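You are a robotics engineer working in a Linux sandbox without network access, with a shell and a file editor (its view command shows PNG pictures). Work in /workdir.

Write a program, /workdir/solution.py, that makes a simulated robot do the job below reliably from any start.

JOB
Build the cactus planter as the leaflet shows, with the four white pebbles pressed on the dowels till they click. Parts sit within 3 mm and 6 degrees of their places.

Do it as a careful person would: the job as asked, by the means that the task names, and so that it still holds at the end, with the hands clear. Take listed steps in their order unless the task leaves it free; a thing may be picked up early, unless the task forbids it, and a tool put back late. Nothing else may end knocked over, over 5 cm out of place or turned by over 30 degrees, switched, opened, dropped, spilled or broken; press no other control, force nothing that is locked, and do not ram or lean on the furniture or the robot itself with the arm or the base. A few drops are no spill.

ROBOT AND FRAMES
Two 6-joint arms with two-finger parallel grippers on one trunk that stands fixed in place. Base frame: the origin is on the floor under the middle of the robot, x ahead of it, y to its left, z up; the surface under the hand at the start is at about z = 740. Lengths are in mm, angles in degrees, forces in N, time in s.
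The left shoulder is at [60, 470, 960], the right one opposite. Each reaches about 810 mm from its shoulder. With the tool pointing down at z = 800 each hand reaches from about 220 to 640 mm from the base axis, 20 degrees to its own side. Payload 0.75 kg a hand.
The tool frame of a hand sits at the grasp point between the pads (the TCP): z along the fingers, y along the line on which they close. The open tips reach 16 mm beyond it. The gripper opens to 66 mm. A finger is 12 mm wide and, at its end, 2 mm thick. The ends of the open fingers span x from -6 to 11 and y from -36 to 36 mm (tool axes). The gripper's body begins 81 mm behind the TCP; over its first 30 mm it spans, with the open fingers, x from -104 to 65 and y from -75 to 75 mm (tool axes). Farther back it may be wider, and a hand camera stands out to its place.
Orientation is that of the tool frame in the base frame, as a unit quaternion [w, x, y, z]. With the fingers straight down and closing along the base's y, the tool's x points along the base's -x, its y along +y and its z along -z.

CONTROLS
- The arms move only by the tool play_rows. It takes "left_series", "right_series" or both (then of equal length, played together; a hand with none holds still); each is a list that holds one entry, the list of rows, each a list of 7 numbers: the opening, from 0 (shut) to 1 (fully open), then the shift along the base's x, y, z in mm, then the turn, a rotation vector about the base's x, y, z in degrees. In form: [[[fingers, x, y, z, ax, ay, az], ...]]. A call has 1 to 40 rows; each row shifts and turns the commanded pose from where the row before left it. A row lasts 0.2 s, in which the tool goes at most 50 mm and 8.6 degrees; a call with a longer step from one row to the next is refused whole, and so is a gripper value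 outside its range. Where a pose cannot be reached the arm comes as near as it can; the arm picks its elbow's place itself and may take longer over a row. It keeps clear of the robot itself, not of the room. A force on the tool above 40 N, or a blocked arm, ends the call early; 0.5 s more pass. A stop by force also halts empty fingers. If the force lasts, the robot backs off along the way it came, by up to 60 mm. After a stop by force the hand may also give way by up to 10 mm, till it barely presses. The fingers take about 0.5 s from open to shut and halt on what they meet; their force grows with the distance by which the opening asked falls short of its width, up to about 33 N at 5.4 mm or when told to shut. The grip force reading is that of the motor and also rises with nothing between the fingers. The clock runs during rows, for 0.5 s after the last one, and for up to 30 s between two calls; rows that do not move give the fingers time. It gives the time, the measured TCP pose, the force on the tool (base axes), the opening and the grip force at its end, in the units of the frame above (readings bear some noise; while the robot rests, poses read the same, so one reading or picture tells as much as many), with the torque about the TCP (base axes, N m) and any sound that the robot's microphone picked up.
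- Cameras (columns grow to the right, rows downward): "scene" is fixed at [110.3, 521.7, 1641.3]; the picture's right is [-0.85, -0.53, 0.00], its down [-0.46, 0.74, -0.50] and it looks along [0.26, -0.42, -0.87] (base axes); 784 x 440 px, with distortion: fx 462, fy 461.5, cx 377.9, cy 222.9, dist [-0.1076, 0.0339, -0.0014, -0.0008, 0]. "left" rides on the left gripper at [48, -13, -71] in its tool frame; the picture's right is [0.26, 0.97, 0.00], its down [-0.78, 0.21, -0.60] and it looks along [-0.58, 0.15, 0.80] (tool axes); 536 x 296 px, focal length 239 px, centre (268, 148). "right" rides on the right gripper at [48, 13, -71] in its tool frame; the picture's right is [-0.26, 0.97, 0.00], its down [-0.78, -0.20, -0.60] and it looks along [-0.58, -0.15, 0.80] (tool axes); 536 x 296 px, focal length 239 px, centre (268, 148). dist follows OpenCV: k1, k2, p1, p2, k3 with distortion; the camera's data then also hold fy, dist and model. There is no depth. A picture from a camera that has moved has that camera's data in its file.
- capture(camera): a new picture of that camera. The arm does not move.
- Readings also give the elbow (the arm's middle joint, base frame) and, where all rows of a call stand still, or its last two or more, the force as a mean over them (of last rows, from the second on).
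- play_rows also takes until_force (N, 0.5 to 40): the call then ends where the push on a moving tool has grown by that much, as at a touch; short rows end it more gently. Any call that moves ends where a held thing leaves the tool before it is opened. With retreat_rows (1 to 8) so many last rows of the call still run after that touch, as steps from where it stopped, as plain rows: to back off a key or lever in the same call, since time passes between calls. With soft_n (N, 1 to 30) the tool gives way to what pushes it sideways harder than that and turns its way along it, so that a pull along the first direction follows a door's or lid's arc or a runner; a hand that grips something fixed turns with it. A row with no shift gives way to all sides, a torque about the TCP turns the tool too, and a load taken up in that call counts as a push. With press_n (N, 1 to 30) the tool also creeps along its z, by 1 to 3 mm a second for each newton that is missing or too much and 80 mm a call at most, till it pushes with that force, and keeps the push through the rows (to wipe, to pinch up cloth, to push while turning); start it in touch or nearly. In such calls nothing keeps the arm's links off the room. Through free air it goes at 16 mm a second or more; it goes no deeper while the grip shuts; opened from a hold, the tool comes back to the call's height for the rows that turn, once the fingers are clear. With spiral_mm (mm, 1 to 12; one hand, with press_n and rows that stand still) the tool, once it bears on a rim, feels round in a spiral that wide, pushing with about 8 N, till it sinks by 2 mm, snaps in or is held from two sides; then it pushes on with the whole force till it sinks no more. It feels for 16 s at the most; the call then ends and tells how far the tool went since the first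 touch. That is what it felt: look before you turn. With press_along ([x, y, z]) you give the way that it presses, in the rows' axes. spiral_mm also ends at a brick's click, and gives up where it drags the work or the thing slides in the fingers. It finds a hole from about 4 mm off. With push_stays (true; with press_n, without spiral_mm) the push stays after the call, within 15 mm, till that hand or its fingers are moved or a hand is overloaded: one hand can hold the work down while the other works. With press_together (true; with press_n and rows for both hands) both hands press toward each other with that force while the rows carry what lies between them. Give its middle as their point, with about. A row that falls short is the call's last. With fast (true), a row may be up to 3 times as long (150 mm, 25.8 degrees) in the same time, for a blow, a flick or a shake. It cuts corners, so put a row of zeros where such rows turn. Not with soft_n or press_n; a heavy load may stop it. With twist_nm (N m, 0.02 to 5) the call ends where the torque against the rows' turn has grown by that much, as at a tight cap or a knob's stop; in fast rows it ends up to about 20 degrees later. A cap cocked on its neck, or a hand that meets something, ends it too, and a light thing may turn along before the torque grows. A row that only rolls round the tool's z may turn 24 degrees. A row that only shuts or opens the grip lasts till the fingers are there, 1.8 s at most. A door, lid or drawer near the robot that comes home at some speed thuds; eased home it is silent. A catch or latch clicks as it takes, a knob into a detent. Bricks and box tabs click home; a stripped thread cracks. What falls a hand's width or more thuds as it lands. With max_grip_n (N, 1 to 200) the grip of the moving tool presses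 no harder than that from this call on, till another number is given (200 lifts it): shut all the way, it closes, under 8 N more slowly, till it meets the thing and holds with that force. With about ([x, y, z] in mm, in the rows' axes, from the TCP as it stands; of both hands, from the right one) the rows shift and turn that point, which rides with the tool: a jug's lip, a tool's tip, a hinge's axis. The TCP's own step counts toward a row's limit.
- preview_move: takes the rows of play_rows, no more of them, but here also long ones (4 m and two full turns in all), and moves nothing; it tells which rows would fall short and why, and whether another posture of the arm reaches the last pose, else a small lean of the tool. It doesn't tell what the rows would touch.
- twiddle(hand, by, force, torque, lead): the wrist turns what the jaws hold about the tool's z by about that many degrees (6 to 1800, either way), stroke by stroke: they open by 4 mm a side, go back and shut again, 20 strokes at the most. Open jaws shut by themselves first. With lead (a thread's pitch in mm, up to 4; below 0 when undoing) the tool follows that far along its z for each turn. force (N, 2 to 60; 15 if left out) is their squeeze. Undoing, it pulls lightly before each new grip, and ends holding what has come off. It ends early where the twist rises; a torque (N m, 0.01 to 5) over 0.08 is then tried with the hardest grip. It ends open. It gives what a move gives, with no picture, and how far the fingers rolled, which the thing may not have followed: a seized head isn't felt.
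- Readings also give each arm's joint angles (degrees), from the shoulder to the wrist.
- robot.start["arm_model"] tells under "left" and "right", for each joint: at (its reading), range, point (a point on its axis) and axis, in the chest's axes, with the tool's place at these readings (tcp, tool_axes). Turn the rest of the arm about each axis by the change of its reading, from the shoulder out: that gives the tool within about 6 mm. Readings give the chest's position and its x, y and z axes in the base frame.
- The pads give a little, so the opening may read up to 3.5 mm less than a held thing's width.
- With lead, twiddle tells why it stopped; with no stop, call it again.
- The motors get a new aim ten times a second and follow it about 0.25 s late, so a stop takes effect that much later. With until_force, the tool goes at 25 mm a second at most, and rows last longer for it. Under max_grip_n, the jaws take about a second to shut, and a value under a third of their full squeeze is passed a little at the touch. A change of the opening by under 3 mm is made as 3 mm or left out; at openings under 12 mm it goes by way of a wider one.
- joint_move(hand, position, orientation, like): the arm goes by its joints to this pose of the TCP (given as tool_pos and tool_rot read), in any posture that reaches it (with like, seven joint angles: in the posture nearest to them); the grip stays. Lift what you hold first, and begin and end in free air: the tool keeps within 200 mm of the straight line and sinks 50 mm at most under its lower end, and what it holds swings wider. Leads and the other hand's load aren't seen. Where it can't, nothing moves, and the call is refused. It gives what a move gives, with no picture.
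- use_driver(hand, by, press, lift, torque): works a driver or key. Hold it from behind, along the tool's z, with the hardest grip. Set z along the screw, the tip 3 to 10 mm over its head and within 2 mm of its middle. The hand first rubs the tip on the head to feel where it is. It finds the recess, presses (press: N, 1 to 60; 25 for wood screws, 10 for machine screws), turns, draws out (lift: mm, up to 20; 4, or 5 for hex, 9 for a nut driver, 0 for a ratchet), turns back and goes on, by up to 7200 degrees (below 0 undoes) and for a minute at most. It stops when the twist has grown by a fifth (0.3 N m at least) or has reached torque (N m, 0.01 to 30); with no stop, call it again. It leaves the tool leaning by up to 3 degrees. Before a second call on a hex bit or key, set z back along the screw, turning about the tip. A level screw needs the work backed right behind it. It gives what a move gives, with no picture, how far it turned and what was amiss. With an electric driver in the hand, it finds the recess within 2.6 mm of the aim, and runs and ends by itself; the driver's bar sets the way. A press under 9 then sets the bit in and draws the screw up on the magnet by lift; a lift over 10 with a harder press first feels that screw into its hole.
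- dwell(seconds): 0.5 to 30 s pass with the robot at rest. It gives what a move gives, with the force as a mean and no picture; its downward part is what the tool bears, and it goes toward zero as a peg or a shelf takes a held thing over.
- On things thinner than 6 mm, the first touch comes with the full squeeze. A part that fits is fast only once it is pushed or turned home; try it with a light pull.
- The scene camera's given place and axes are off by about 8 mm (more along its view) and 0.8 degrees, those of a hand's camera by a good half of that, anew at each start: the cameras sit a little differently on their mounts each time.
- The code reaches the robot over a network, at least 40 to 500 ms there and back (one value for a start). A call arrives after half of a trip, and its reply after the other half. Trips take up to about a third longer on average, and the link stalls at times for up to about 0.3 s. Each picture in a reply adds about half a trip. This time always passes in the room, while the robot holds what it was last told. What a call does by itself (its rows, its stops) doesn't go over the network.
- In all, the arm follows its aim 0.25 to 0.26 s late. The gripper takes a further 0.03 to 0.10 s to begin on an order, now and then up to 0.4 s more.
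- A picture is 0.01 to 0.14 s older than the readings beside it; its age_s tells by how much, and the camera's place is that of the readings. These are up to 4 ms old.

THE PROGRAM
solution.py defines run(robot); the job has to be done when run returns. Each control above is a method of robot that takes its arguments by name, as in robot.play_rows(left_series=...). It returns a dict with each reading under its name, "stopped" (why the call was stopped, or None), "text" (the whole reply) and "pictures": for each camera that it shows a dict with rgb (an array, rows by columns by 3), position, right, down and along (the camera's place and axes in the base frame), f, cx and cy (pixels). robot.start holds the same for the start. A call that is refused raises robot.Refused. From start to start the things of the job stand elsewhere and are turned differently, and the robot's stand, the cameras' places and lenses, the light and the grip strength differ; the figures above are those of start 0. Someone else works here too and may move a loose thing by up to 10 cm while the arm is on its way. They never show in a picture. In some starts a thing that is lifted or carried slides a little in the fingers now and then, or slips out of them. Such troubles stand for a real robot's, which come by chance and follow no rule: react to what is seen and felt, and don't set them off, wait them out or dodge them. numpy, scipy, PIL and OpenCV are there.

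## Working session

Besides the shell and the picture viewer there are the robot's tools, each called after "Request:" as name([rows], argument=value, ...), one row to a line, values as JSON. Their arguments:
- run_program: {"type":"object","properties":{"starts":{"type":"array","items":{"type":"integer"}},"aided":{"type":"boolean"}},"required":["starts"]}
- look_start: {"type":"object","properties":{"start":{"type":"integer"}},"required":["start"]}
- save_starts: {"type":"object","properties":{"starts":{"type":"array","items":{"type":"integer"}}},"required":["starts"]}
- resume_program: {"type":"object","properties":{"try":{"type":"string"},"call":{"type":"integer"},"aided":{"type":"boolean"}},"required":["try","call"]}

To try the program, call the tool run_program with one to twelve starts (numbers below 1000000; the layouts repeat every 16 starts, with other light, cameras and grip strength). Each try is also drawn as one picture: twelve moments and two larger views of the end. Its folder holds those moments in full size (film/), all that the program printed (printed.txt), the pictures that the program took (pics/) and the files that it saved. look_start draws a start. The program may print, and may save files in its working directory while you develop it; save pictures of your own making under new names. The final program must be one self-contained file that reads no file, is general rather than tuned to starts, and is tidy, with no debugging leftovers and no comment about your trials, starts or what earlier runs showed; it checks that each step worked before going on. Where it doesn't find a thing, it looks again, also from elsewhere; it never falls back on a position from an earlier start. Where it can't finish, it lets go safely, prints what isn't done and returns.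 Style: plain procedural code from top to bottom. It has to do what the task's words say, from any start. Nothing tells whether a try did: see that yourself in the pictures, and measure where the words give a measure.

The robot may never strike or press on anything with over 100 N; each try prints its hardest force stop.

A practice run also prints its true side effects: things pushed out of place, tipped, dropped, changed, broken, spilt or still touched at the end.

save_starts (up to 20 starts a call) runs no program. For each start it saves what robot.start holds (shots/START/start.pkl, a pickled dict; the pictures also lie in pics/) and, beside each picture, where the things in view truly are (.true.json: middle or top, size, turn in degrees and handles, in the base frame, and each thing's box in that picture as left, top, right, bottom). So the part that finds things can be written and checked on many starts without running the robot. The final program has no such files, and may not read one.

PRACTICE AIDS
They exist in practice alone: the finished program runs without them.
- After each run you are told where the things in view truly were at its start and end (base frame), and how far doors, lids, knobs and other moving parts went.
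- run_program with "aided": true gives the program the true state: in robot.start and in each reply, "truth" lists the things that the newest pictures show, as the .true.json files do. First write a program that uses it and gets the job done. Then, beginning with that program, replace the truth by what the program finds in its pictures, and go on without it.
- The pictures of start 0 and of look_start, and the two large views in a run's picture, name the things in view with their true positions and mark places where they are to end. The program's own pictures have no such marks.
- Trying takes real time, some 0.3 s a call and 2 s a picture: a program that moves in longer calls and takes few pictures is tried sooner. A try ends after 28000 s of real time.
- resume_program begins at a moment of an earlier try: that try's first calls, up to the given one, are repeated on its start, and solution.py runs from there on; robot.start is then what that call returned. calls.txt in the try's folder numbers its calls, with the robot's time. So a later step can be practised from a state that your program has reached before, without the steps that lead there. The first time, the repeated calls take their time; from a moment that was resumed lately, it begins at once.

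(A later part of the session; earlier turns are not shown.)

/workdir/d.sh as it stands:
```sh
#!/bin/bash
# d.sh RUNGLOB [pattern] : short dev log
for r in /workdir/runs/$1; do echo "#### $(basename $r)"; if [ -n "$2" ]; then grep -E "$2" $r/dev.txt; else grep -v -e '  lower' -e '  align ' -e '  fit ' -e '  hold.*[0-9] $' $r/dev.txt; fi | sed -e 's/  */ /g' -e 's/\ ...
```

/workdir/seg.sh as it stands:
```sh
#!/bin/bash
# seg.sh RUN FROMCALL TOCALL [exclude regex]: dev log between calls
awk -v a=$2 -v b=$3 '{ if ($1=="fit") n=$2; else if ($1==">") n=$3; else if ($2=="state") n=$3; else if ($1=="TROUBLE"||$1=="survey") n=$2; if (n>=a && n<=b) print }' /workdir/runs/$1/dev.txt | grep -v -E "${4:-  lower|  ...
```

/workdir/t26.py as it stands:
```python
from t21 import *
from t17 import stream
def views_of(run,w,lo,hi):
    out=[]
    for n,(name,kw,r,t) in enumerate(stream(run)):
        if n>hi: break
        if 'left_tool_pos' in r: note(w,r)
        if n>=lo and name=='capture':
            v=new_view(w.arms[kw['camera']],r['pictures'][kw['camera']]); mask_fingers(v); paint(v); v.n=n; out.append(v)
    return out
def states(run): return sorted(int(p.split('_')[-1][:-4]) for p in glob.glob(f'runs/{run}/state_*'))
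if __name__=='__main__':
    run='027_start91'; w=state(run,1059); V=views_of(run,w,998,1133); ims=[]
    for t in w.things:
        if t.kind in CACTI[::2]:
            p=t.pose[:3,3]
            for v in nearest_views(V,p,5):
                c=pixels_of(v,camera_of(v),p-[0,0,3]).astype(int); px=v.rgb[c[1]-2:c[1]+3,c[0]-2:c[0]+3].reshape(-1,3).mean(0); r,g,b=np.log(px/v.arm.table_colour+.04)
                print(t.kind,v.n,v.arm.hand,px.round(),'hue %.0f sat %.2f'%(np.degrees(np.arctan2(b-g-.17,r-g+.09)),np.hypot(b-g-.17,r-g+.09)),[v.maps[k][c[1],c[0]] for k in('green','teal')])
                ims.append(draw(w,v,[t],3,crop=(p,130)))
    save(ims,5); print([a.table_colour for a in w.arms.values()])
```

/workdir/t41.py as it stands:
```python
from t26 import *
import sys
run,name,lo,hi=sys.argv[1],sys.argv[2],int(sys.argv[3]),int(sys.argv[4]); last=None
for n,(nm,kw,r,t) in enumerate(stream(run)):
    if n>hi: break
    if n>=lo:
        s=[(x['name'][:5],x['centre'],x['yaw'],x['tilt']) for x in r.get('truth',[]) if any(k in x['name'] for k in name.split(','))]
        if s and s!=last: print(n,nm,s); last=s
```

Request:
run_program(starts=[132,135,136,137,133,134,138,139,143,129,130,131], aided=true)

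```text
start 132: the program ran to its end; ended at 1763 s after 1011 calls; force stops 0; side effects: none; picture: runs/030_start132/film.png
truly, at the start (base frame, mm): planter base middle [545.0, 134.0, 774.0], turned -168.0 degrees; long slat middle [460.0, 261.0, 754.0], turned 0.0 degrees; long slat middle [460.0, 313.0, 754.0], turned 0.0 degrees; long slat middle [460.0, 417.0, 754.0], turned 0.0 degrees; long slat middle [469.0, 479.0, 754.0], turned -9.0 degrees; short slat middle [298.0, 310.0, 746.0], turned 72.0 degrees; short slat middle [625.0, 294.0, 746.0], turned -81.0 degrees; gravel bed middle [457.0, -175.0, 774.0], turned -90.0 degrees; round pebble cactus middle [328.0, -245.0, 765.0], turned -47.0 degrees; tall pebble cactus middle [578.0, -67.0, 775.0], turned 162.0 degrees; flat pebble cactus middle [586.0, -258.0, 771.0], turned -47.0 degrees; pebble finial middle [373.0, 172.0, 750.0], turned -10.0 degrees; pebble finial middle [339.0, -333.0, 750.0], turned 130.0 degrees; pebble finial middle [530.0, 8.0, 750.0], turned -27.0 degrees; pebble finial middle [669.0, -263.0, 750.0], turned -91.0 degrees; slat board middle [460.0, 365.0, 744.0], turned -90.0 degrees
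truly, at the end (base frame, mm): planter base middle [416.0, 57.0, 774.0], turned -130.0 degrees; long slat middle [387.0, 81.0, 764.0], turned -130.0 degrees; long slat middle [387.0, 81.0, 790.0], turned -130.0 degrees; long slat middle [445.0, 32.0, 764.0], turned 50.0 degrees; long slat middle [445.0, 32.0, 790.0], turned 50.0 degrees; short slat middle [470.0, 121.0, 777.0], turned -40.0 degrees; short slat middle [362.0, -7.0, 777.0], turned -40.0 degrees; gravel bed middle [416.0, 57.0, 784.0], turned -130.0 degrees; round pebble cactus middle [447.0, 92.0, 819.0], turned -126.0 degrees; tall pebble cactus middle [416.0, 57.0, 829.0], turned -129.0 degrees; flat pebble cactus middle [386.0, 22.0, 825.0], turned 48.0 degrees; pebble finial middle [441.0, 145.0, 807.0], turned -67.0 degrees; pebble finial middle [498.0, 96.0, 807.0], turned 15.0 degrees; pebble finial middle [391.0, -31.0, 807.0], turned 23.0 degrees; pebble finial middle [334.0, 19.0, 807.0], turned -121.0 degrees; cactus board middle [460.0, -175.0, 753.0], turned -90.0 degrees
Looking again, since the short slat is not where it was.
Looking again, since the short slat is not where it was.
The planter is built.
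cpu 222

start 135: the program ran to its end; ended at 2579 s after 1257 calls; force stops 0; side effects: none; picture: runs/030_start135/film.png
truly, at the start (base frame, mm): planter base middle [515.0, -5.0, 774.0], turned -7.0 degrees; long slat middle [600.0, 106.0, 751.0], turned 1.0 degrees; long slat middle [489.0, 205.0, 754.0], turned -8.0 degrees; long slat middle [503.0, 309.0, 754.0], turned -8.0 degrees; long slat middle [510.0, 360.0, 754.0], turned -8.0 degrees; short slat middle [356.0, 116.0, 746.0], turned 143.0 degrees; short slat middle [560.0, 248.0, 754.0], turned -8.0 degrees; gravel bed middle [457.0, -275.0, 774.0], turned -90.0 degrees; round pebble cactus middle [525.0, -150.0, 765.0], turned -142.0 degrees; tall pebble cactus middle [617.0, -164.0, 775.0], turned -180.0 degrees; flat pebble cactus middle [349.0, -29.0, 771.0], turned 104.0 degrees; pebble finial middle [581.0, -251.0, 750.0], turned 34.0 degrees; pebble finial middle [324.0, 27.0, 750.0], turned 29.0 degrees; pebble finial middle [312.0, -268.0, 750.0], turned -171.0 degrees; pebble finial middle [390.0, -436.0, 750.0], turned -165.0 degrees; slat board middle [496.0, 257.0, 744.0], turned -98.0 degrees
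truly, at the end (base frame, mm): planter base middle [407.0, -1.0, 774.0], turned -10.0 degrees; long slat middle [400.0, -38.0, 790.0], turned -10.0 degrees; long slat middle [414.0, 37.0, 790.0], turned -9.0 degrees; long slat middle [413.0, 37.0, 764.0], turned -9.0 degrees; long slat middle [401.0, -39.0, 764.0], turned 171.0 degrees; short slat middle [325.0, 13.0, 777.0], turned 81.0 degrees; short slat middle [489.0, -15.0, 777.0], turned -99.0 degrees; gravel bed middle [407.0, -2.0, 784.0], turned 170.0 degrees; round pebble cactus middle [362.0, 6.0, 819.0], turned 171.0 degrees; tall pebble cactus middle [407.0, -1.0, 829.0], turned 171.0 degrees; flat pebble cactus middle [452.0, -9.0, 825.0], turned 170.0 degrees; pebble finial middle [495.0, 23.0, 807.0], turned 84.0 degrees; pebble finial middle [332.0, 51.0, 807.0], turned -127.0 degrees; pebble finial middle [319.0, -24.0, 807.0], turned 155.0 degrees; pebble finial middle [483.0, -52.0, 807.0], turned 149.0 degrees; cactus board middle [460.0, -275.0, 753.0], turned -90.0 degrees
Looking again, since the base is not where it was.
Looking again, since the right arm stopped: the held thing left the tool.
Looking again, since the right arm stopped: the held thing left the tool.
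The planter is built.
cpu 280

start 136: the program ran to its end; ended at 2726 s after 1454 calls; force stops 1, the hardest at 42 N; side effects: none; picture: runs/030_start136/film.png
truly, at the start (base frame, mm): planter base middle [560.0, -17.0, 774.0], turned -73.0 degrees; long slat middle [482.0, 157.0, 754.0], turned 8.0 degrees; long slat middle [475.0, 209.0, 754.0], turned 8.0 degrees; long slat middle [460.0, 312.0, 754.0], turned 8.0 degrees; long slat middle [453.0, 363.0, 754.0], turned 8.0 degrees; short slat middle [374.0, 55.0, 746.0], turned -26.0 degrees; short slat middle [484.0, 510.0, 746.0], turned -151.0 degrees; gravel bed middle [457.0, -275.0, 774.0], turned -90.0 degrees; round pebble cactus middle [563.0, -343.0, 773.0], turned -7.0 degrees; tall pebble cactus middle [337.0, -361.0, 775.0], turned -113.0 degrees; flat pebble cactus middle [592.0, -277.0, 771.0], turned -126.0 degrees; pebble finial middle [364.0, -23.0, 750.0], turned -42.0 degrees; pebble finial middle [621.0, -175.0, 750.0], turned 74.0 degrees; pebble finial middle [377.0, -506.0, 750.0], turned -91.0 degrees; pebble finial middle [446.0, -465.0, 750.0], turned -45.0 degrees; slat board middle [468.0, 260.0, 744.0], turned -82.0 degrees
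truly, at the end (base frame, mm): planter base middle [416.0, -26.0, 774.0], turned -53.0 degrees; long slat middle [386.0, -49.0, 764.0], turned -53.0 degrees; long slat middle [386.0, -48.0, 790.0], turned -53.0 degrees; long slat middle [447.0, -2.0, 790.0], turned -53.0 degrees; short slat middle [467.0, -92.0, 777.0], turned -143.0 degrees; short slat middle [366.0, 40.0, 777.0], turned -142.0 degrees; gravel bed middle [418.0, -25.0, 784.0], turned 127.0 degrees; round pebble cactus middle [390.0, 11.0, 819.0], turned 124.0 degrees; tall pebble cactus middle [417.0, -25.0, 829.0], turned 128.0 degrees; flat pebble cactus middle [446.0, -62.0, 825.0], turned -53.0 degrees; pebble finial middle [335.0, 18.0, 807.0], turned -46.0 degrees; pebble finial middle [397.0, 63.0, 807.0], turned 123.0 degrees; pebble finial middle [437.0, -114.0, 807.0], turned -144.0 degrees; pebble finial middle [497.0, -68.0, 807.0], turned -158.0 degrees; cactus board middle [460.0, -275.0, 753.0], turned -90.0 degrees; slat board middle [468.0, 260.0, 744.0], turned -82.0 degrees
Looking again, since the left arm stopped: the held thing left the tool.
Looking again, since a pebble did not stay in its seat.
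Looking again, since the right arm stopped: stopped in row 18 (right hand): the force on the tool passed its limit at 42 N (the readings are from after the stop); the commanded pose is now the measured one.
Not done: the bed sits askew.
cpu 353

start 137: the program ran to its end; ended at 1795 s after 1027 calls; force stops 0; side effects: none; picture: runs/030_start137/film.png
truly, at the start (base frame, mm): planter base middle [464.0, -14.0, 774.0], turned 70.0 degrees; long slat middle [459.0, 167.0, 754.0], turned -2.0 degrees; long slat middle [460.0, 219.0, 754.0], turned -2.0 degrees; long slat middle [463.0, 323.0, 754.0], turned -2.0 degrees; long slat middle [498.0, 382.0, 754.0], turned 4.0 degrees; short slat middle [337.0, -11.0, 746.0], turned -103.0 degrees; short slat middle [390.0, 278.0, 754.0], turned 3.0 degrees; gravel bed middle [456.0, -275.0, 774.0], turned -90.0 degrees; round pebble cactus middle [304.0, -416.0, 765.0], turned 84.0 degrees; tall pebble cactus middle [609.0, -73.0, 775.0], turned -45.0 degrees; flat pebble cactus middle [396.0, -206.0, 779.0], turned 9.0 degrees; pebble finial middle [678.0, -350.0, 750.0], turned -54.0 degrees; pebble finial middle [311.0, -217.0, 750.0], turned -39.0 degrees; pebble finial middle [308.0, -346.0, 750.0], turned -157.0 degrees; pebble finial middle [353.0, -437.0, 750.0], turned 20.0 degrees; slat board middle [462.0, 271.0, 744.0], turned -92.0 degrees
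truly, at the end (base frame, mm): planter base middle [384.0, -32.0, 774.0], turned 104.0 degrees; long slat middle [422.0, -23.0, 764.0], turned -76.0 degrees; long slat middle [347.0, -42.0, 764.0], turned -76.0 degrees; long slat middle [422.0, -23.0, 790.0], turned 104.0 degrees; long slat middle [348.0, -41.0, 790.0], turned -76.0 degrees; short slat middle [405.0, -113.0, 777.0], turned -166.0 degrees; short slat middle [364.0, 48.0, 777.0], turned 14.0 degrees; gravel bed middle [385.0, -31.0, 784.0], turned -76.0 degrees; round pebble cactus middle [374.0, 15.0, 819.0], turned -79.0 degrees; tall pebble cactus middle [385.0, -30.0, 829.0], turned -76.0 degrees; flat pebble cactus middle [396.0, -74.0, 825.0], turned 104.0 degrees; pebble finial middle [327.0, 39.0, 807.0], turned -61.0 degrees; pebble finial middle [367.0, -122.0, 807.0], turned 19.0 degrees; pebble finial middle [400.0, 58.0, 807.0], turned -2.0 degrees; pebble finial middle [441.0, -103.0, 807.0], turned -71.0 degrees; cactus board middle [459.0, -275.0, 753.0], turned -90.0 degrees
The planter is built.
cpu 160

start 133: the program ran to its end; ended at 2173 s after 1083 calls; force stops 0; side effects: none; picture: runs/030_start133/film.png
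truly, at the start (base frame, mm): planter base middle [577.0, -27.0, 774.0], turned -94.0 degrees; long slat middle [406.0, 79.0, 752.0], turned 124.0 degrees; long slat middle [463.0, 212.0, 754.0], turned 4.0 degrees; long slat middle [455.0, 316.0, 754.0], turned 4.0 degrees; long slat middle [451.0, 368.0, 754.0], turned 4.0 degrees; short slat middle [468.0, 471.0, 746.0], turned 135.0 degrees; short slat middle [548.0, 129.0, 753.0], turned -143.0 degrees; gravel bed middle [457.0, -275.0, 774.0], turned -90.0 degrees; round pebble cactus middle [384.0, -193.0, 766.0], turned 27.0 degrees; tall pebble cactus middle [352.0, -71.0, 775.0], turned -173.0 degrees; flat pebble cactus middle [586.0, -357.0, 771.0], turned 163.0 degrees; pebble finial middle [363.0, -482.0, 750.0], turned 179.0 degrees; pebble finial middle [623.0, -430.0, 750.0], turned 19.0 degrees; pebble finial middle [438.0, -460.0, 750.0], turned 111.0 degrees; pebble finial middle [430.0, -48.0, 750.0], turned 117.0 degrees; slat board middle [459.0, 264.0, 744.0], turned -86.0 degrees
truly, at the end (base frame, mm): planter base middle [416.0, -9.0, 774.0], turned -44.0 degrees; long slat middle [389.0, -37.0, 764.0], turned -44.0 degrees; long slat middle [390.0, -37.0, 790.0], turned -44.0 degrees; long slat middle [443.0, 19.0, 790.0], turned -44.0 degrees; short slat middle [356.0, 49.0, 777.0], turned -134.0 degrees; short slat middle [476.0, -67.0, 777.0], turned -134.0 degrees; gravel bed middle [417.0, -8.0, 784.0], turned 136.0 degrees; round pebble cactus middle [384.0, 23.0, 819.0], turned 137.0 degrees; tall pebble cactus middle [417.0, -8.0, 829.0], turned 126.0 degrees; flat pebble cactus middle [450.0, -41.0, 825.0], turned -46.0 degrees; pebble finial middle [383.0, 76.0, 807.0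], turned 33.0 degrees; pebble finial middle [330.0, 22.0, 807.0], turned 166.0 degrees; pebble finial middle [502.0, -39.0, 807.0], turned -119.0 degrees; pebble finial middle [449.0, -94.0, 807.0], turned -89.0 degrees; cactus board middle [460.0, -275.0, 753.0], turned -90.0 degrees; slat board middle [459.0, 264.0, 744.0], turned -86.0 degrees
The planter is built.
cpu 184

start 134: the program ran to its end; ended at 2036 s after 1069 calls; force stops 0; side effects: none; picture: runs/030_start134/film.png
truly, at the start (base frame, mm): planter base middle [572.0, 7.0, 774.0], turned 30.0 degrees; long slat middle [379.0, 67.0, 751.0], turned -58.0 degrees; long slat middle [448.0, 210.0, 754.0], turned 1.0 degrees; long slat middle [446.0, 314.0, 754.0], turned 1.0 degrees; long slat middle [446.0, 366.0, 754.0], turned 1.0 degrees; short slat middle [319.0, 306.0, 753.0], turned 75.0 degrees; short slat middle [667.0, 195.0, 746.0], turned -52.0 degrees; gravel bed middle [457.0, -275.0, 774.0], turned -90.0 degrees; round pebble cactus middle [591.0, -204.0, 765.0], turned -164.0 degrees; tall pebble cactus middle [293.0, -242.0, 775.0], turned -49.0 degrees; flat pebble cactus middle [574.0, -117.0, 771.0], turned -156.0 degrees; pebble finial middle [344.0, -232.0, 751.0], turned 129.0 degrees; pebble finial middle [426.0, -64.0, 750.0], turned -166.0 degrees; pebble finial middle [320.0, -160.0, 750.0], turned 18.0 degrees; pebble finial middle [308.0, -84.0, 750.0], turned -102.0 degrees; slat board middle [447.0, 262.0, 744.0], turned -89.0 degrees
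truly, at the end (base frame, mm): planter base middle [419.0, 24.0, 774.0], turned 18.0 degrees; long slat middle [407.0, 61.0, 790.0], turned -162.0 degrees; long slat middle [407.0, 61.0, 764.0], turned 18.0 degrees; long slat middle [431.0, -12.0, 764.0], turned -162.0 degrees; long slat middle [430.0, -12.0, 790.0], turned -162.0 degrees; short slat middle [339.0, -2.0, 777.0], turned 108.0 degrees; short slat middle [498.0, 50.0, 777.0], turned -72.0 degrees; gravel bed middle [420.0, 24.0, 784.0], turned -162.0 degrees; round pebble cactus middle [464.0, 37.0, 819.0], turned -164.0 degrees; tall pebble cactus middle [420.0, 23.0, 829.0], turned -159.0 degrees; flat pebble cactus middle [376.0, 9.0, 825.0], turned -164.0 degrees; pebble finial middle [328.0, 35.0, 807.0], turned 38.0 degrees; pebble finial middle [351.0, -38.0, 807.0], turned 5.0 degrees; pebble finial middle [509.0, 14.0, 807.0], turned -85.0 degrees; pebble finial middle [486.0, 87.0, 807.0], turned -112.0 degrees; cactus board middle [460.0, -275.0, 753.0], turned -90.0 degrees
Looking again, since the left arm stopped: it could not go that far.
The planter is built.
cpu 180

start 138: the program ran to its end; ended at 1966 s after 1026 calls; force stops 0; side effects: none; picture: runs/030_start138/film.png
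truly, at the start (base frame, mm): planter base middle [522.0, -24.0, 774.0], turned -91.0 degrees; long slat middle [469.0, 135.0, 754.0], turned 0.0 degrees; long slat middle [463.0, 223.0, 754.0], turned 173.0 degrees; long slat middle [471.0, 291.0, 754.0], turned 0.0 degrees; long slat middle [439.0, 358.0, 754.0], turned -167.0 degrees; short slat middle [394.0, 67.0, 746.0], turned 167.0 degrees; short slat middle [638.0, 110.0, 746.0], turned 83.0 degrees; gravel bed middle [483.0, -282.0, 774.0], turned -95.0 degrees; round pebble cactus middle [566.0, -435.0, 765.0], turned 179.0 degrees; tall pebble cactus middle [330.0, -342.0, 775.0], turned 16.0 degrees; flat pebble cactus middle [300.0, -258.0, 771.0], turned 36.0 degrees; pebble finial middle [628.0, -70.0, 750.0], turned 140.0 degrees; pebble finial middle [342.0, -72.0, 750.0], turned -11.0 degrees; pebble finial middle [534.0, -147.0, 751.0], turned 9.0 degrees; pebble finial middle [435.0, -10.0, 750.0], turned 178.0 degrees; slat board middle [470.0, 239.0, 744.0], turned -90.0 degrees
truly, at the end (base frame, mm): planter base middle [416.0, -20.0, 774.0], turned -51.0 degrees; long slat middle [446.0, 4.0, 764.0], turned -51.0 degrees; long slat middle [387.0, -44.0, 764.0], turned 129.0 degrees; long slat middle [446.0, 4.0, 790.0], turned -51.0 degrees; long slat middle [386.0, -44.0, 790.0], turned 129.0 degrees; short slat middle [364.0, 45.0, 777.0], turned -141.0 degrees; short slat middle [468.0, -83.0, 777.0], turned 39.0 degrees; gravel bed middle [416.0, -19.0, 784.0], turned -51.0 degrees; round pebble cactus middle [387.0, 18.0, 819.0], turned -48.0 degrees; tall pebble cactus middle [417.0, -20.0, 829.0], turned -52.0 degrees; flat pebble cactus middle [446.0, -55.0, 825.0], turned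 -52.0 degrees; pebble finial middle [439.0, -108.0, 807.0], turned -160.0 degrees; pebble finial middle [392.0, 68.0, 807.0], turned 67.0 degrees; pebble finial middle [498.0, -60.0, 807.0], turned 155.0 degrees; pebble finial middle [334.0, 20.0, 807.0], turned 162.0 degrees; slat board middle [470.0, 239.0, 744.0], turned -90.0 degrees
Looking again, since the left arm stopped: the held thing left the tool.
The planter is built.
cpu 207

start 139: the program ran to its end; ended at 1819 s after 1070 calls; force stops 0; side effects: none; picture: runs/030_start139/film.png
truly, at the start (base frame, mm): planter base middle [562.0, -104.0, 774.0], turned 0.0 degrees; long slat middle [447.0, 68.0, 754.0], turned -2.0 degrees; long slat middle [448.0, 120.0, 754.0], turned -2.0 degrees; long slat middle [452.0, 224.0, 754.0], turned -2.0 degrees; long slat middle [454.0, 276.0, 754.0], turned -2.0 degrees; short slat middle [654.0, 82.0, 746.0], turned 114.0 degrees; short slat middle [425.0, -163.0, 746.0], turned -98.0 degrees; gravel bed middle [462.0, -316.0, 774.0], turned -94.0 degrees; round pebble cactus middle [383.0, -538.0, 765.0], turned 4.0 degrees; tall pebble cactus middle [418.0, -12.0, 775.0], turned 97.0 degrees; flat pebble cactus middle [292.0, -346.0, 771.0], turned 175.0 degrees; pebble finial middle [606.0, -295.0, 750.0], turned 60.0 degrees; pebble finial middle [351.0, -30.0, 750.0], turned -143.0 degrees; pebble finial middle [296.0, -402.0, 750.0], turned -176.0 degrees; pebble finial middle [626.0, -518.0, 750.0], turned -69.0 degrees; slat board middle [450.0, 172.0, 744.0], turned -92.0 degrees
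truly, at the end (base frame, mm): planter base middle [425.0, -76.0, 774.0], turned -53.0 degrees; long slat middle [395.0, -99.0, 764.0], turned -53.0 degrees; long slat middle [457.0, -53.0, 790.0], turned 127.0 degrees; long slat middle [395.0, -99.0, 790.0], turned 127.0 degrees; long slat middle [457.0, -53.0, 764.0], turned -53.0 degrees; short slat middle [376.0, -9.0, 777.0], turned 37.0 degrees; short slat middle [475.0, -142.0, 777.0], turned -143.0 degrees; gravel bed middle [426.0, -75.0, 784.0], turned -53.0 degrees; round pebble cactus middle [399.0, -39.0, 819.0], turned 127.0 degrees; tall pebble cactus middle [426.0, -76.0, 829.0], turned -56.0 degrees; flat pebble cactus middle [453.0, -111.0, 825.0], turned 126.0 degrees; pebble finial middle [406.0, 13.0, 807.0], turned 111.0 degrees; pebble finial middle [345.0, -32.0, 807.0], turned 5.0 degrees; pebble finial middle [445.0, -164.0, 807.0], turned -106.0 degrees; pebble finial middle [506.0, -119.0, 807.0], turned 80.0 degrees; slat board middle [450.0, 172.0, 744.0], turned -92.0 degrees
The planter is built.
cpu 190

start 143: the program ran to its end; ended at 1976 s after 1129 calls; force stops 0; side effects: none; picture: runs/030_start143/film.png
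truly, at the start (base frame, mm): planter base middle [521.0, 12.0, 774.0], turned 12.0 degrees; long slat middle [323.0, -28.0, 746.0], turned -79.0 degrees; long slat middle [465.0, 210.0, 754.0], turned -6.0 degrees; long slat middle [476.0, 313.0, 754.0], turned -6.0 degrees; long slat middle [444.0, 409.0, 752.0], turned -173.0 degrees; short slat middle [369.0, 156.0, 754.0], turned 28.0 degrees; short slat middle [601.0, 245.0, 751.0], turned 86.0 degrees; gravel bed middle [457.0, -275.0, 774.0], turned -90.0 degrees; round pebble cactus middle [330.0, -377.0, 765.0], turned 138.0 degrees; tall pebble cactus middle [622.0, -116.0, 775.0], turned 26.0 degrees; flat pebble cactus middle [402.0, -437.0, 771.0], turned -177.0 degrees; pebble finial middle [315.0, -293.0, 750.0], turned 20.0 degrees; pebble finial middle [527.0, -462.0, 750.0], turned 154.0 degrees; pebble finial middle [558.0, -142.0, 750.0], turned -11.0 degrees; pebble finial middle [385.0, -93.0, 750.0], turned 67.0 degrees; slat board middle [471.0, 261.0, 744.0], turned -96.0 degrees
truly, at the end (base frame, mm): planter base middle [389.0, -1.0, 774.0], turned 75.0 degrees; long slat middle [426.0, -11.0, 764.0], turned -105.0 degrees; long slat middle [352.0, 8.0, 790.0], turned -105.0 degrees; long slat middle [425.0, -11.0, 790.0], turned 75.0 degrees; long slat middle [351.0, 8.0, 764.0], turned 75.0 degrees; short slat middle [411.0, 79.0, 777.0], turned -15.0 degrees; short slat middle [366.0, -82.0, 777.0], turned -15.0 degrees; gravel bed middle [387.0, -3.0, 784.0], turned 75.0 degrees; round pebble cactus middle [400.0, 42.0, 819.0], turned -107.0 degrees; tall pebble cactus middle [388.0, -2.0, 829.0], turned 71.0 degrees; flat pebble cactus middle [376.0, -48.0, 825.0], turned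 -108.0 degrees; pebble finial middle [404.0, -92.0, 807.0], turned 87.0 degrees; pebble finial middle [330.0, -72.0, 807.0], turned -10.0 degrees; pebble finial middle [373.0, 89.0, 807.0], turned -53.0 degrees; pebble finial middle [447.0, 69.0, 807.0], turned 134.0 degrees; slat board middle [471.0, 261.0, 744.0], turned -96.0 degrees
Looking again, since the base is not where it was.
The planter is built.
cpu 224

start 129: the program ran to its end; ended at 2766 s after 1243 calls; force stops 11, the hardest at 55 N; side effects: none; picture: runs/030_start129/film.png
truly, at the start (base frame, mm): planter base middle [514.0, -107.0, 774.0], turned -88.0 degrees; long slat middle [325.0, -146.0, 746.0], turned -82.0 degrees; long slat middle [460.0, 113.0, 754.0], turned 0.0 degrees; long slat middle [460.0, 217.0, 754.0], turned 0.0 degrees; long slat middle [505.0, 280.0, 754.0], turned -16.0 degrees; short slat middle [300.0, 169.0, 746.0], turned 101.0 degrees; short slat middle [524.0, 165.0, 754.0], turned 0.0 degrees; gravel bed middle [462.0, -431.0, 774.0], turned -96.0 degrees; round pebble cactus middle [604.0, -333.0, 765.0], turned -105.0 degrees; tall pebble cactus middle [420.0, -73.0, 775.0], turned 154.0 degrees; flat pebble cactus middle [632.0, -191.0, 771.0], turned 122.0 degrees; pebble finial middle [385.0, -390.0, 758.0], turned 157.0 degrees; pebble finial middle [308.0, -376.0, 750.0], turned -158.0 degrees; pebble finial middle [391.0, -444.0, 758.0], turned -99.0 degrees; pebble finial middle [617.0, -275.0, 750.0], turned 20.0 degrees; slat board middle [460.0, 165.0, 744.0], turned -90.0 degrees
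truly, at the end (base frame, mm): planter base middle [386.0, 41.0, 774.0], turned -43.0 degrees; long slat middle [403.0, 92.0, 778.0], turned 6.0 degrees; long slat middle [411.0, 68.0, 764.0], turned -43.0 degrees; long slat middle [359.0, 13.0, 764.0], turned 137.0 degrees; long slat middle [298.0, 560.0, 746.0], turned -3.0 degrees; short slat middle [447.0, -16.0, 777.0], turned 47.0 degrees; short slat middle [325.0, 97.0, 777.0], turned -133.0 degrees; gravel bed middle [462.0, -431.0, 774.0], turned -96.0 degrees; round pebble cactus middle [604.0, -333.0, 765.0], turned -105.0 degrees; tall pebble cactus middle [356.0, -150.0, 775.0], turned 111.0 degrees; flat pebble cactus middle [632.0, -191.0, 771.0], turned 122.0 degrees; pebble finial middle [385.0, -390.0, 758.0], turned 157.0 degrees; pebble finial middle [308.0, -376.0, 750.0], turned -158.0 degrees; pebble finial middle [391.0, -444.0, 758.0], turned -99.0 degrees; pebble finial middle [617.0, -275.0, 750.0], turned 20.0 degrees; slat board middle [453.0, 250.0, 744.0], turned -107.0 degrees
 is now the measured one.
Looking again, since the left arm stopped: stopped in row 19 (left hand): the force on the tool passed its limit at 55 N (the readings are from after the stop); the commanded pose is now the measured one.
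Looking again, since the left arm stopped: stopped in row 6 (left hand): the force on the tool passed its limit at 42 N (the readings are from after the stop); the commanded pose is now the measured one.
Looking again, since the left arm stopped: stopped in row 8 (left hand): the force on the tool passed its limit at 47 N (the readings are from after the stop); the commanded pose is now the measured one.
Looking again, since the left arm stopped: stopped in row 23 (left hand): the force on the tool passed its limit at 40 N (the readings are from after the stop); the commanded pose is now the measured one.
Looking again, since the left arm stopped: stopped in row 9 (left hand): the force on the tool passed its limit at 51 N (the readings are from after the stop); the commanded pose is now the measured one.
Looking again, since the left arm stopped: stopped in row 23 (left hand): the force on the tool passed its limit at 42 N (the readings are from after the stop); the commanded pose is now the measured one.
Looking again, since the left arm stopped: stopped in row 23 (left hand): the force on the tool passed its limit at 42 N (the readings are from after the stop); the commanded pose is now the measured one.
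Looking again, since the left arm stopped: stopped in row 22 (left hand): the force on the tool passed its limit at 41 N (the readings are from after the stop); the commanded pose is now the measured one.
Looking again, since the left arm stopped: stopped in row 23 (left hand): the force on the tool passed its limit at 40 N (the readings are from after the stop); the commanded pose is now the measured one.
Looking again, since the left arm stopped: stopped in row 22 (left hand): the force on the tool passed its limit at 41 N (the readings are from after the stop); the commanded pose is now the measured one.
Not done: a long slat is not in its place.
Not done: a long slat is not in its place.
Not done: a pebble is not in its place.
Not done: a pebble is not in its place.
Not done: a pebble is not in its place.
Not done: a pebble is not in its place.
Not done: a bed is not in its place.
Not done: a round cactus is not in its place.
Not done: a tall cactus is not in its place.
Not done: a flat cactus is not in its place.
cpu 617

start 130: the program ran to its end; ended at 2041 s after 1028 calls; force stops 0; side effects: none; picture: runs/030_start130/film.png
truly, at the start (base frame, mm): planter base middle [512.0, -11.0, 774.0], turned -86.0 degrees; long slat middle [393.0, 41.0, 751.0], turned -97.0 degrees; long slat middle [460.0, 213.0, 754.0], turned 0.0 degrees; long slat middle [460.0, 317.0, 754.0], turned 0.0 degrees; long slat middle [460.0, 369.0, 754.0], turned 0.0 degrees; short slat middle [318.0, 136.0, 746.0], turned 88.0 degrees; short slat middle [600.0, 248.0, 751.0], turned -64.0 degrees; gravel bed middle [431.0, -265.0, 774.0], turned -91.0 degrees; round pebble cactus middle [535.0, -399.0, 765.0], turned -89.0 degrees; tall pebble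 cactus middle [492.0, -170.0, 785.0], turned 30.0 degrees; flat pebble cactus middle [610.0, 1.0, 771.0], turned 143.0 degrees; pebble finial middle [578.0, -161.0, 750.0], turned 150.0 degrees; pebble finial middle [305.0, -35.0, 750.0], turned 91.0 degrees; pebble finial middle [404.0, -157.0, 758.0], turned 163.0 degrees; pebble finial middle [349.0, -178.0, 758.0], turned -171.0 degrees; slat board middle [460.0, 265.0, 744.0], turned -90.0 degrees
truly, at the end (base frame, mm): planter base middle [405.0, -12.0, 774.0], turned -46.0 degrees; long slat middle [433.0, 15.0, 790.0], turned 134.0 degrees; long slat middle [378.0, -38.0, 764.0], turned -47.0 degrees; long slat middle [434.0, 15.0, 764.0], turned -46.0 degrees; long slat middle [378.0, -38.0, 790.0], turned -47.0 degrees; short slat middle [463.0, -71.0, 777.0], turned 43.0 degrees; short slat middle [348.0, 49.0, 777.0], turned 44.0 degrees; gravel bed middle [404.0, -10.0, 784.0], turned 134.0 degrees; round pebble cactus middle [372.0, 24.0, 819.0], turned -47.0 degrees; tall pebble cactus middle [405.0, -10.0, 829.0], turned 125.0 degrees; flat pebble cactus middle [435.0, -43.0, 825.0], turned 135.0 degrees; pebble finial middle [321.0, 22.0, 807.0], turned 101.0 degrees; pebble finial middle [376.0, 74.0, 807.0], turned 116.0 degrees; pebble finial middle [435.0, -98.0, 807.0], turned -81.0 degrees; pebble finial middle [490.0, -45.0, 807.0], turned -97.0 degrees; cactus board middle [434.0, -265.0, 753.0], turned -91.0 degrees
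Looking again, since the right arm stopped: the held thing left the tool.
The planter is built.
cpu 162

start 131: the program ran to its end; ended at 1716 s after 973 calls; force stops 0; side effects: none; picture: runs/030_start131/film.png
truly, at the start (base frame, mm): planter base middle [553.0, 133.0, 774.0], turned 166.0 degrees; long slat middle [460.0, 261.0, 754.0], turned 0.0 degrees; long slat middle [460.0, 313.0, 754.0], turned 0.0 degrees; long slat middle [460.0, 417.0, 754.0], turned 0.0 degrees; long slat middle [460.0, 469.0, 754.0], turned 0.0 degrees; short slat middle [396.0, 365.0, 754.0], turned 0.0 degrees; short slat middle [308.0, 280.0, 746.0], turned 88.0 degrees; gravel bed middle [479.0, -144.0, 774.0], turned -85.0 degrees; round pebble cactus middle [372.0, -231.0, 765.0], turned -140.0 degrees; tall pebble cactus middle [588.0, -312.0, 775.0], turned -55.0 degrees; flat pebble cactus middle [581.0, -10.0, 771.0], turned -79.0 degrees; pebble finial middle [374.0, 126.0, 750.0], turned -24.0 degrees; pebble finial middle [499.0, 25.0, 750.0], turned 33.0 degrees; pebble finial middle [347.0, 193.0, 750.0], turned -152.0 degrees; pebble finial middle [319.0, -8.0, 750.0], turned -165.0 degrees; slat board middle [460.0, 365.0, 744.0], turned -90.0 degrees
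truly, at the end (base frame, mm): planter base middle [432.0, 89.0, 774.0], turned -146.0 degrees; long slat middle [452.0, 57.0, 790.0], turned -146.0 degrees; long slat middle [453.0, 57.0, 764.0], turned -146.0 degrees; long slat middle [410.0, 121.0, 764.0], turned -146.0 degrees; long slat middle [410.0, 121.0, 790.0], turned 34.0 degrees; short slat middle [500.0, 135.0, 777.0], turned -56.0 degrees; short slat middle [362.0, 42.0, 777.0], turned 124.0 degrees; gravel bed middle [432.0, 88.0, 784.0], turned -146.0 degrees; tall pebble cactus middle [433.0, 90.0, 829.0], turned 31.0 degrees; flat pebble cactus middle [394.0, 63.0, 825.0], turned -148.0 degrees; pebble finial middle [479.0, 167.0, 807.0], turned -119.0 degrees; pebble finial middle [521.0, 103.0, 807.0], turned 50.0 degrees; pebble finial middle [342.0, 74.0, 807.0], turned 112.0 degrees; pebble finial middle [384.0, 11.0, 807.0], turned 126.0 degrees; cactus board middle [482.0, -144.0, 753.0], turned -85.0 degrees; slat board middle [460.0, 365.0, 744.0], turned -90.0 degrees
Looking again, since the pebble is not where it was.
The planter is built.
cpu 207
```

```bash
cd /workdir; ./d.sh '030_start129' 'TROUBLE|FAILED|SEATED|take|survey|move part|rake|site|dragged|reclaim|there|no way' | cut -c1-125 | head -75
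```

```text
#### 030_start129
 reclaim long slat 0.22
 reclaim long slat 0.26
survey 67 emptied [] missing []
site [410. -90.] -57.79 18.88 stay 31.79 ['long slat', 'tall cactus']
move part long slat
take long slat left cost 5.24
site [410. -75.] -37.79 18.52 stay 37.79 ['tall cactus']
move part tall cactus
take tall cactus right cost 3.42
site [410. -75.] -37.79 13.52 stay 37.8 []
take base right cost 1.43
dragged [-0.02 0.03 1.83 6.35 4.58 0.15]
take long slat left cost 2.12
 > SEATED 194 long slat true-mine [1. 0.1 0.5] z 764.0 tilt 0 /0 dyaw 0 
 there long slat 635.58 0.98
take long slat left cost 1.59
 > FAILED 221 long slat true-mine [0.2 1.2 1.7] z 814.0 tilt 0 /0 dyaw -0 
 > FAILED 239 long slat true-mine [-0.5 1.2 2.1] z 814.0 tilt 0 /0 dyaw 0 
 > FAILED 260 long slat true-mine [0.6 0.9 2.6] z 814.0 tilt 0 /0 dyaw 0 
 > SEATED 291 long slat true-mine [0.4 0.5 0.4] z 764.0 tilt 0 /0 dyaw -0 
 there long slat 560.63 0.93
take short slat right cost 5.24
 > FAILED 320 short slat true-mine [0.3 -0.2 1.1] z 814.0 tilt 1 /0 dyaw 0 
 > SEATED 348 short slat true-mine [-0.2 1.5 0.4] z 777.0 tilt 0 /0 dyaw 0 
 there short slat 241.7 0.97
take short slat left cost 0.64
 > SEATED 387 short slat true-mine [1. -1. 0.4] z 777.0 tilt 0 /0 dyaw 0 
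 there short slat 319.4 0.93
take long slat left cost 2.23
 > FAILED 424 long slat true-mine [-5.3 0.1 2.8] z 803.0 tilt 8 /7 dyaw 2 
TROUBLE 431 the planter is not where it was
TROUBLE 447 the long slat is not where it was
 there short slat 1342.68 0.66
 there short slat 1511.28 0.81
 reclaim long slat 0.28
 reclaim long slat 0.33
survey 509 emptied [] missing []
take long slat left cost 3.27
TROUBLE 527 the left arm stopped: stopped in row 1 (left hand): the force on the tool passed its limit at 40 N (the readings 
 there short slat 1119.86 0.8
 there short slat 2011.68 0.78
 reclaim long slat 0.28
 reclaim long slat 0.2
survey 589 emptied [] missing []
TROUBLE 591 the left arm stopped: stopped in row 19 (left hand): the force on the tool passed its limit at 55 N (the readings
 there short slat 1218.58 0.7
 there short slat 1868.15 0.82
 reclaim long slat 0.2
 reclaim long slat 0.23
survey 653 emptied [] missing ['long slat']
take long slat left cost 5.16
TROUBLE 658 the left arm stopped: stopped in row 6 (left hand): the force on the tool passed its limit at 42 N (the readings 
 there short slat 1538.49 0.68
 there short slat 1737.27 0.78
 reclaim long slat 0.38
 reclaim long slat 0.26
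survey 720 emptied [] missing []
take long slat left cost 10.1
TROUBLE 725 the left arm stopped: stopped in row 8 (left hand): the force on the tool passed its limit at 47 N (the readings 
 there short slat 1177.61 0.79
 there short slat 1889.14 0.83
 reclaim long slat 0.26
 reclaim long slat 0.29
survey 787 emptied [] missing []
TROUBLE 789 the left arm stopped: stopped in row 23 (left hand): the force on the tool passed its limit at 40 N (the readings
 there short slat 1348.58 0.74
 there short slat 1709.34 0.79
 reclaim long slat 0.3
 reclaim long slat 0.18
survey 851 emptied [] missing []
take long slat left cost 9.75
TROUBLE 856 the left arm stopped: stopped in row 9 (left hand): the force on the tool passed its limit at 51 N (the readings 
 there short slat 1427.45 0.78
 there short slat 1990.19 0.8
```

View /workdir/runs/030_start129/film.png

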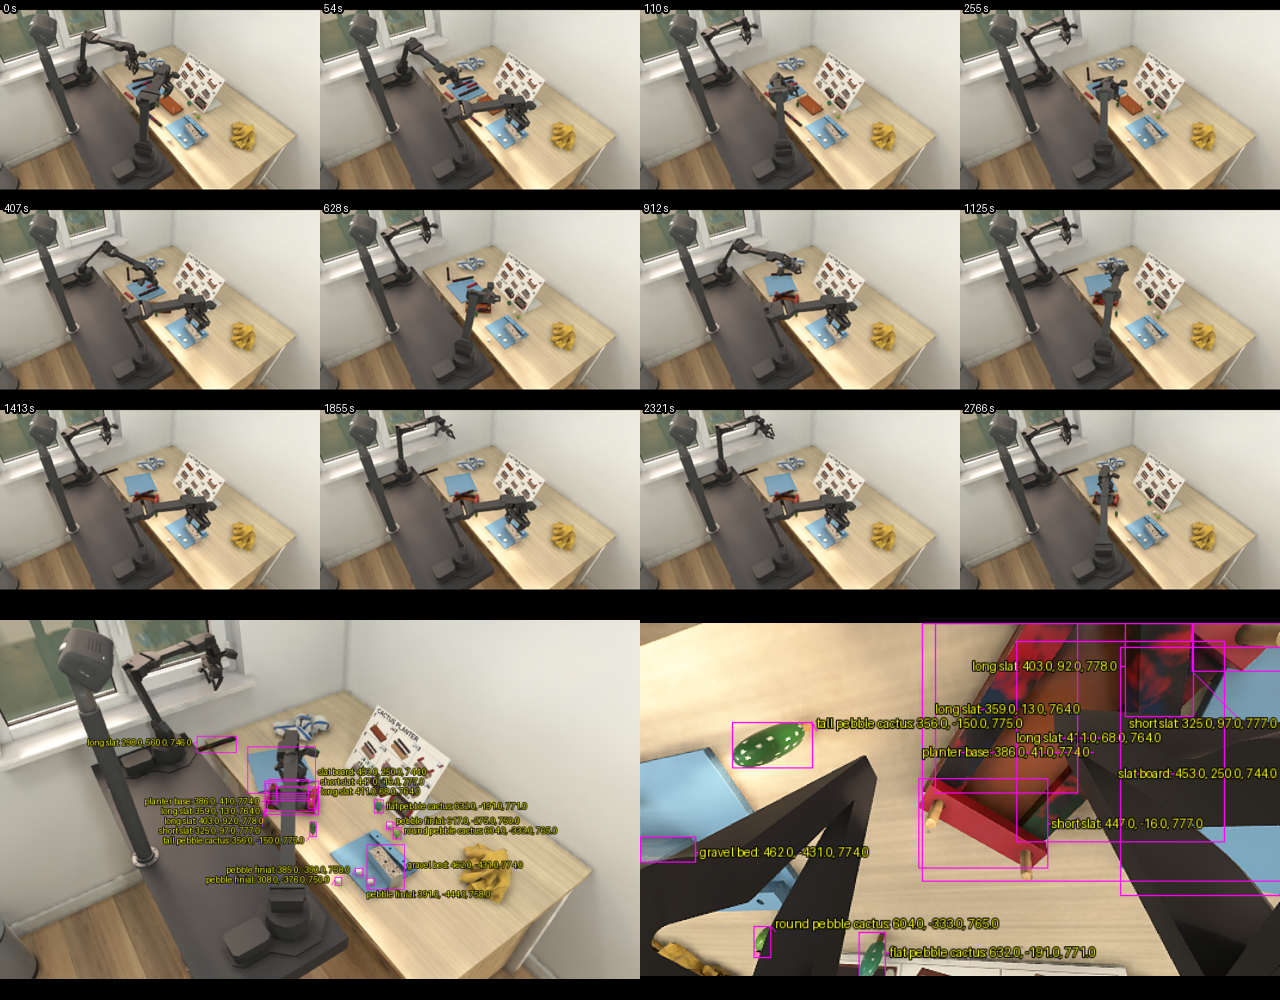

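```bash
cd /workdir && ./seg.sh 030_start129 400 447 'fits|recognise' | cut -c1-125 | tail -42; python t41.py 030_start129 'base,long' 412 450 | python3 -c "
import sys,re
for l in sys.stdin: print(re.sub(r'\.0|\'| \(','',l.strip())[:190].replace('play_rows','').replace(', ',' '))"
```

```text
 align [-0.5 -0.45 -0.59] [-0.68 -2.14 -4.89]
 align [0.37 -0.22 0.09] [0.19 1. -2.87]
 align [-0.21 0.24 0.01] [-1.25 -1.02 -1.72]
 align [-0.15 -0.43 -0.03] [0.92 -0.37 2.77]
 align [-0.53 -0.42 -0.03] [0.47 -0.95 3.71]
 align [-0.04 -0.2 0.2] [-0.17 1.78 1.39]
 align [-0.15 -0.17 0.17] [-0.49 1.24 1.66]
 align [-0.49 -0.06 0.18] [-0.87 -0.1 2.7]
 > aligned 412 long slat true-mine [1.7 -1.6 2.2] z 818.0 tilt 1 /0 dyaw 1 
 lower [-0.77 -0.35 0.01] [-0.1 -0.87 -5.63] lag 0
 lower [-0.33 -0.37 -0.21] [-0.14 0.34 -5.58] lag 2.93
 lower [-0.47 -0.47 -0.26] [-0.02 0.25 -2.49] lag 1.3
 lower [-0.47 -0.47 -0.26] [-0.02 0.25 -2.39] lag 3.65
 lower [-0.39 -0.47 -0.08] [-0.1 0.49 -2.16] lag 5.8
 SLID long slat 1 0.85 0.91 [-0.01 0.58 0.03] [-1.82 -0.05 1.55]
 hold long slat 360.29 0.91
 depth 17 [3.68 0.36] joints [63. 57. 48. -18. 46. 41.]
 lower [-0.82 -1.03 0.08] [-1.92 2.1 -12.63] lag 0
 lower [-0.94 -0.85 0.28] [-2.3 2.46 -11.25] lag 6.93
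 lower [-0.64 -0.85 -0.25] [-2.29 3.19 -10.88] lag 15.37
 wiggle 10.88 [-2.29 3.19 -10.88]
 lower [-0.08 -1.07 -0.32] [-3.24 5.02 -9.97] lag 14.01
 wiggle 9.97 [-3.24 5.02 -9.97]
 lower [-0.03 -0.82 -0.19] [-3.01 4.78 -9.19] lag 12.83
 SLID long slat 1 0.08 0.95 [-0.14 6.14 -0.39] [-2. 0.33 -1.52]
 hold long slat 326.9 0.95
 depth -1 [21.39 2.06] joints [63. 58. 48. -18. 44. 42.]
 > FAILED 424 long slat true-mine [-5.3 0.1 2.8] z 803.0 tilt 8 /7 dyaw 2 
 SLID long slat 1 0.13 0.21 [0.15 -1.28 0.21] [1.04 -0.21 2.78]
 SLID long slat 44 0.21 0.82 [-0.26 9.56 -0.54] [-5.14 0.2 -8.77]
 hold long slat 356.59 0.82
 SLID long slat 1 0.26 0.72 [-0.06 2.87 -0.13] [2.06 0.31 0.25]
 hold long slat 316.81 0.72
 fit 431 base [249.87 0.04] [0. -0. 0. -0. 0. 0.] [0.07 0.07]
TROUBLE 431 the planter is not where it was
 SLID long slat 1 0.21 0.39 [-0.4 -0.1 -0.52] [0.86 0.23 0.29]
 SLID long slat 44 0.39 0.72 [0.41 -2.93 0.32] [3.56 -1.02 4.02]
 hold long slat 321.12 0.72
 lower [-0.01 0.12 0.18] [0.53 -0.04 -7.92] lag 0
 lower [-0.45 -0.47 0.09] [2.07 -0.63 -1.08] lag 0
 lower [-0.23 0.11 0.22] [-0.16 0.06 0.15] lag 0.66
TROUBLE 447 the long slat is not where it was
412  [(plant [423 -79 774] -36 0),long  [402 -112 818] -35 1),long  [445 -48 764] -35 0),long  [402 -111 764] 144 0),long  [505 280 754] -16 0)]
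413  [(plant [423 -79 774] -36 0),long  [402 -111 814] -35 2),long  [445 -48 764] -35 0),long  [402 -111 764] 144 0),long  [505 280 754] -16 0)]
414  [(plant [424 -79 774] -35 0),long  [402 -112 814] -35 2),long  [445 -48 764] -35 0),long  [402 -111 764] 145 0),long  [505 280 754] -16 0)]
415  [(plant [424 -79 774] -35 0),long  [401 -112 811] -35 2),long  [445 -48 764] -35 0),long  [402 -111 764] 145 0),long  [505 280 754] -16 0)]
417  [(plant [424 -79 774] -35 0),long  [402 -112 811] -35 2),long  [445 -49 765] -35 0),long  [402 -111 764] 145 0),long  [505 280 754] -16 0)]
419  [(plant [424 -80 774] -36 0),long  [401 -112 804] -35 7),long  [445 -49 764] -35 0),long  [402 -111 764] 144 0),long  [505 280 754] -16 0)]
420  [(plant [424 -80 774] -36 0),long  [401 -112 803] -35 7),long  [445 -49 765] -35 0),long  [402 -111 764] 144 0),long  [505 280 754] -16 0)]
421  [(plant [424 -80 774] -36 0),long  [401 -113 803] -35 8),long  [445 -49 765] -35 0),long  [402 -112 764] 144 0),long  [505 280 754] -16 0)]
422  [(plant [424 -81 774] -35 0),long  [402 -114 803] -34 8),long  [446 -50 764] -35 0),long  [402 -113 764] 144 0),long  [505 280 754] -16 0)]
423  [(plant [424 -81 774] -36 0),long  [402 -114 803] -34 8),long  [446 -50 764] -36 0),long  [402 -113 764] 144 0),long  [505 280 754] -16 0)]
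425  [(plant [419 -77 776] -38 2),long  [394 -109 807] -36 7),long  [441 -47 766] -38 2),long  [396 -108 768] 142 2),long  [505 280 754] -16 0)]
426  [(plant [429 -70 785] -47 9),long  [392 -105 828] -35 8),long  [455 -45 770] -47 9),long  [401 -97 782] 133 9),long  [505 280 754] -16 0)]
427 capture [(plant [429 -69 785] -47 9),long  [392 -105 828] -35 8),long  [456 -45 770] -47 9),long  [401 -97 782] 133 9),long  [505 280 754] -16 0)]
428  [(plant [386 41 774] -43 0),long  [341 17 827] -37 1),long  [411 69 764] -43 0),long  [359 13 764] 137 0),long  [530 347 754] -33 0)]
430  [(plant [386 41 774] -43 0),long  [370 -186 855] -36 1),long  [411 69 764] -43 0),long  [359 13 764] 137 0),long  [530 347 754] -33 0)]
432  [(plant [386 41 774] -43 0),long  [370 -185 884] -36 1),long  [411 69 764] -43 0),long  [359 13 764] 137 0),long  [530 347 754] -33 0)]
433  [(plant [386 41 774] -43 0),long  [417 76 853] 4 49),long  [411 69 764] -43 0),long  [359 13 764] 137 0),long  [530 347 754] -33 0)]
435  [(plant [386 41 774] -43 0),long  [422 75 839] 3 51),long  [411 69 764] -43 0),long  [359 13 764] 137 0),long  [530 347 754] -33 0)]
436  [(plant [386 41 774] -43 0),long  [421 75 836] 3 52),long  [411 69 764] -43 0),long  [359 13 764] 137 0),long  [530 347 754] -33 0)]
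437  [(plant [386 41 774] -43 0),long  [420 76 829] 4 52),long  [411 69 764] -43 0),long  [359 13 764] 137 0),long  [530 347 754] -33 0)]
438  [(plant [386 41 774] -43 0),long  [422 75 828] 3 52),long  [411 69 764] -43 0),long  [359 13 764] 137 0),long  [530 347 754] -33 0)]
440  [(plant [386 41 774] -43 0),long  [399 82 780] 3 15),long  [411 68 764] -43 0),long  [359 13 764] 137 0),long  [530 347 754] -33 0)]
441  [(plant [386 41 774] -43 0),long  [403 92 778] 6 17),long  [411 68 764] -43 0),long  [359 13 764] 137 0),long  [530 347 754] -33 0)]
```

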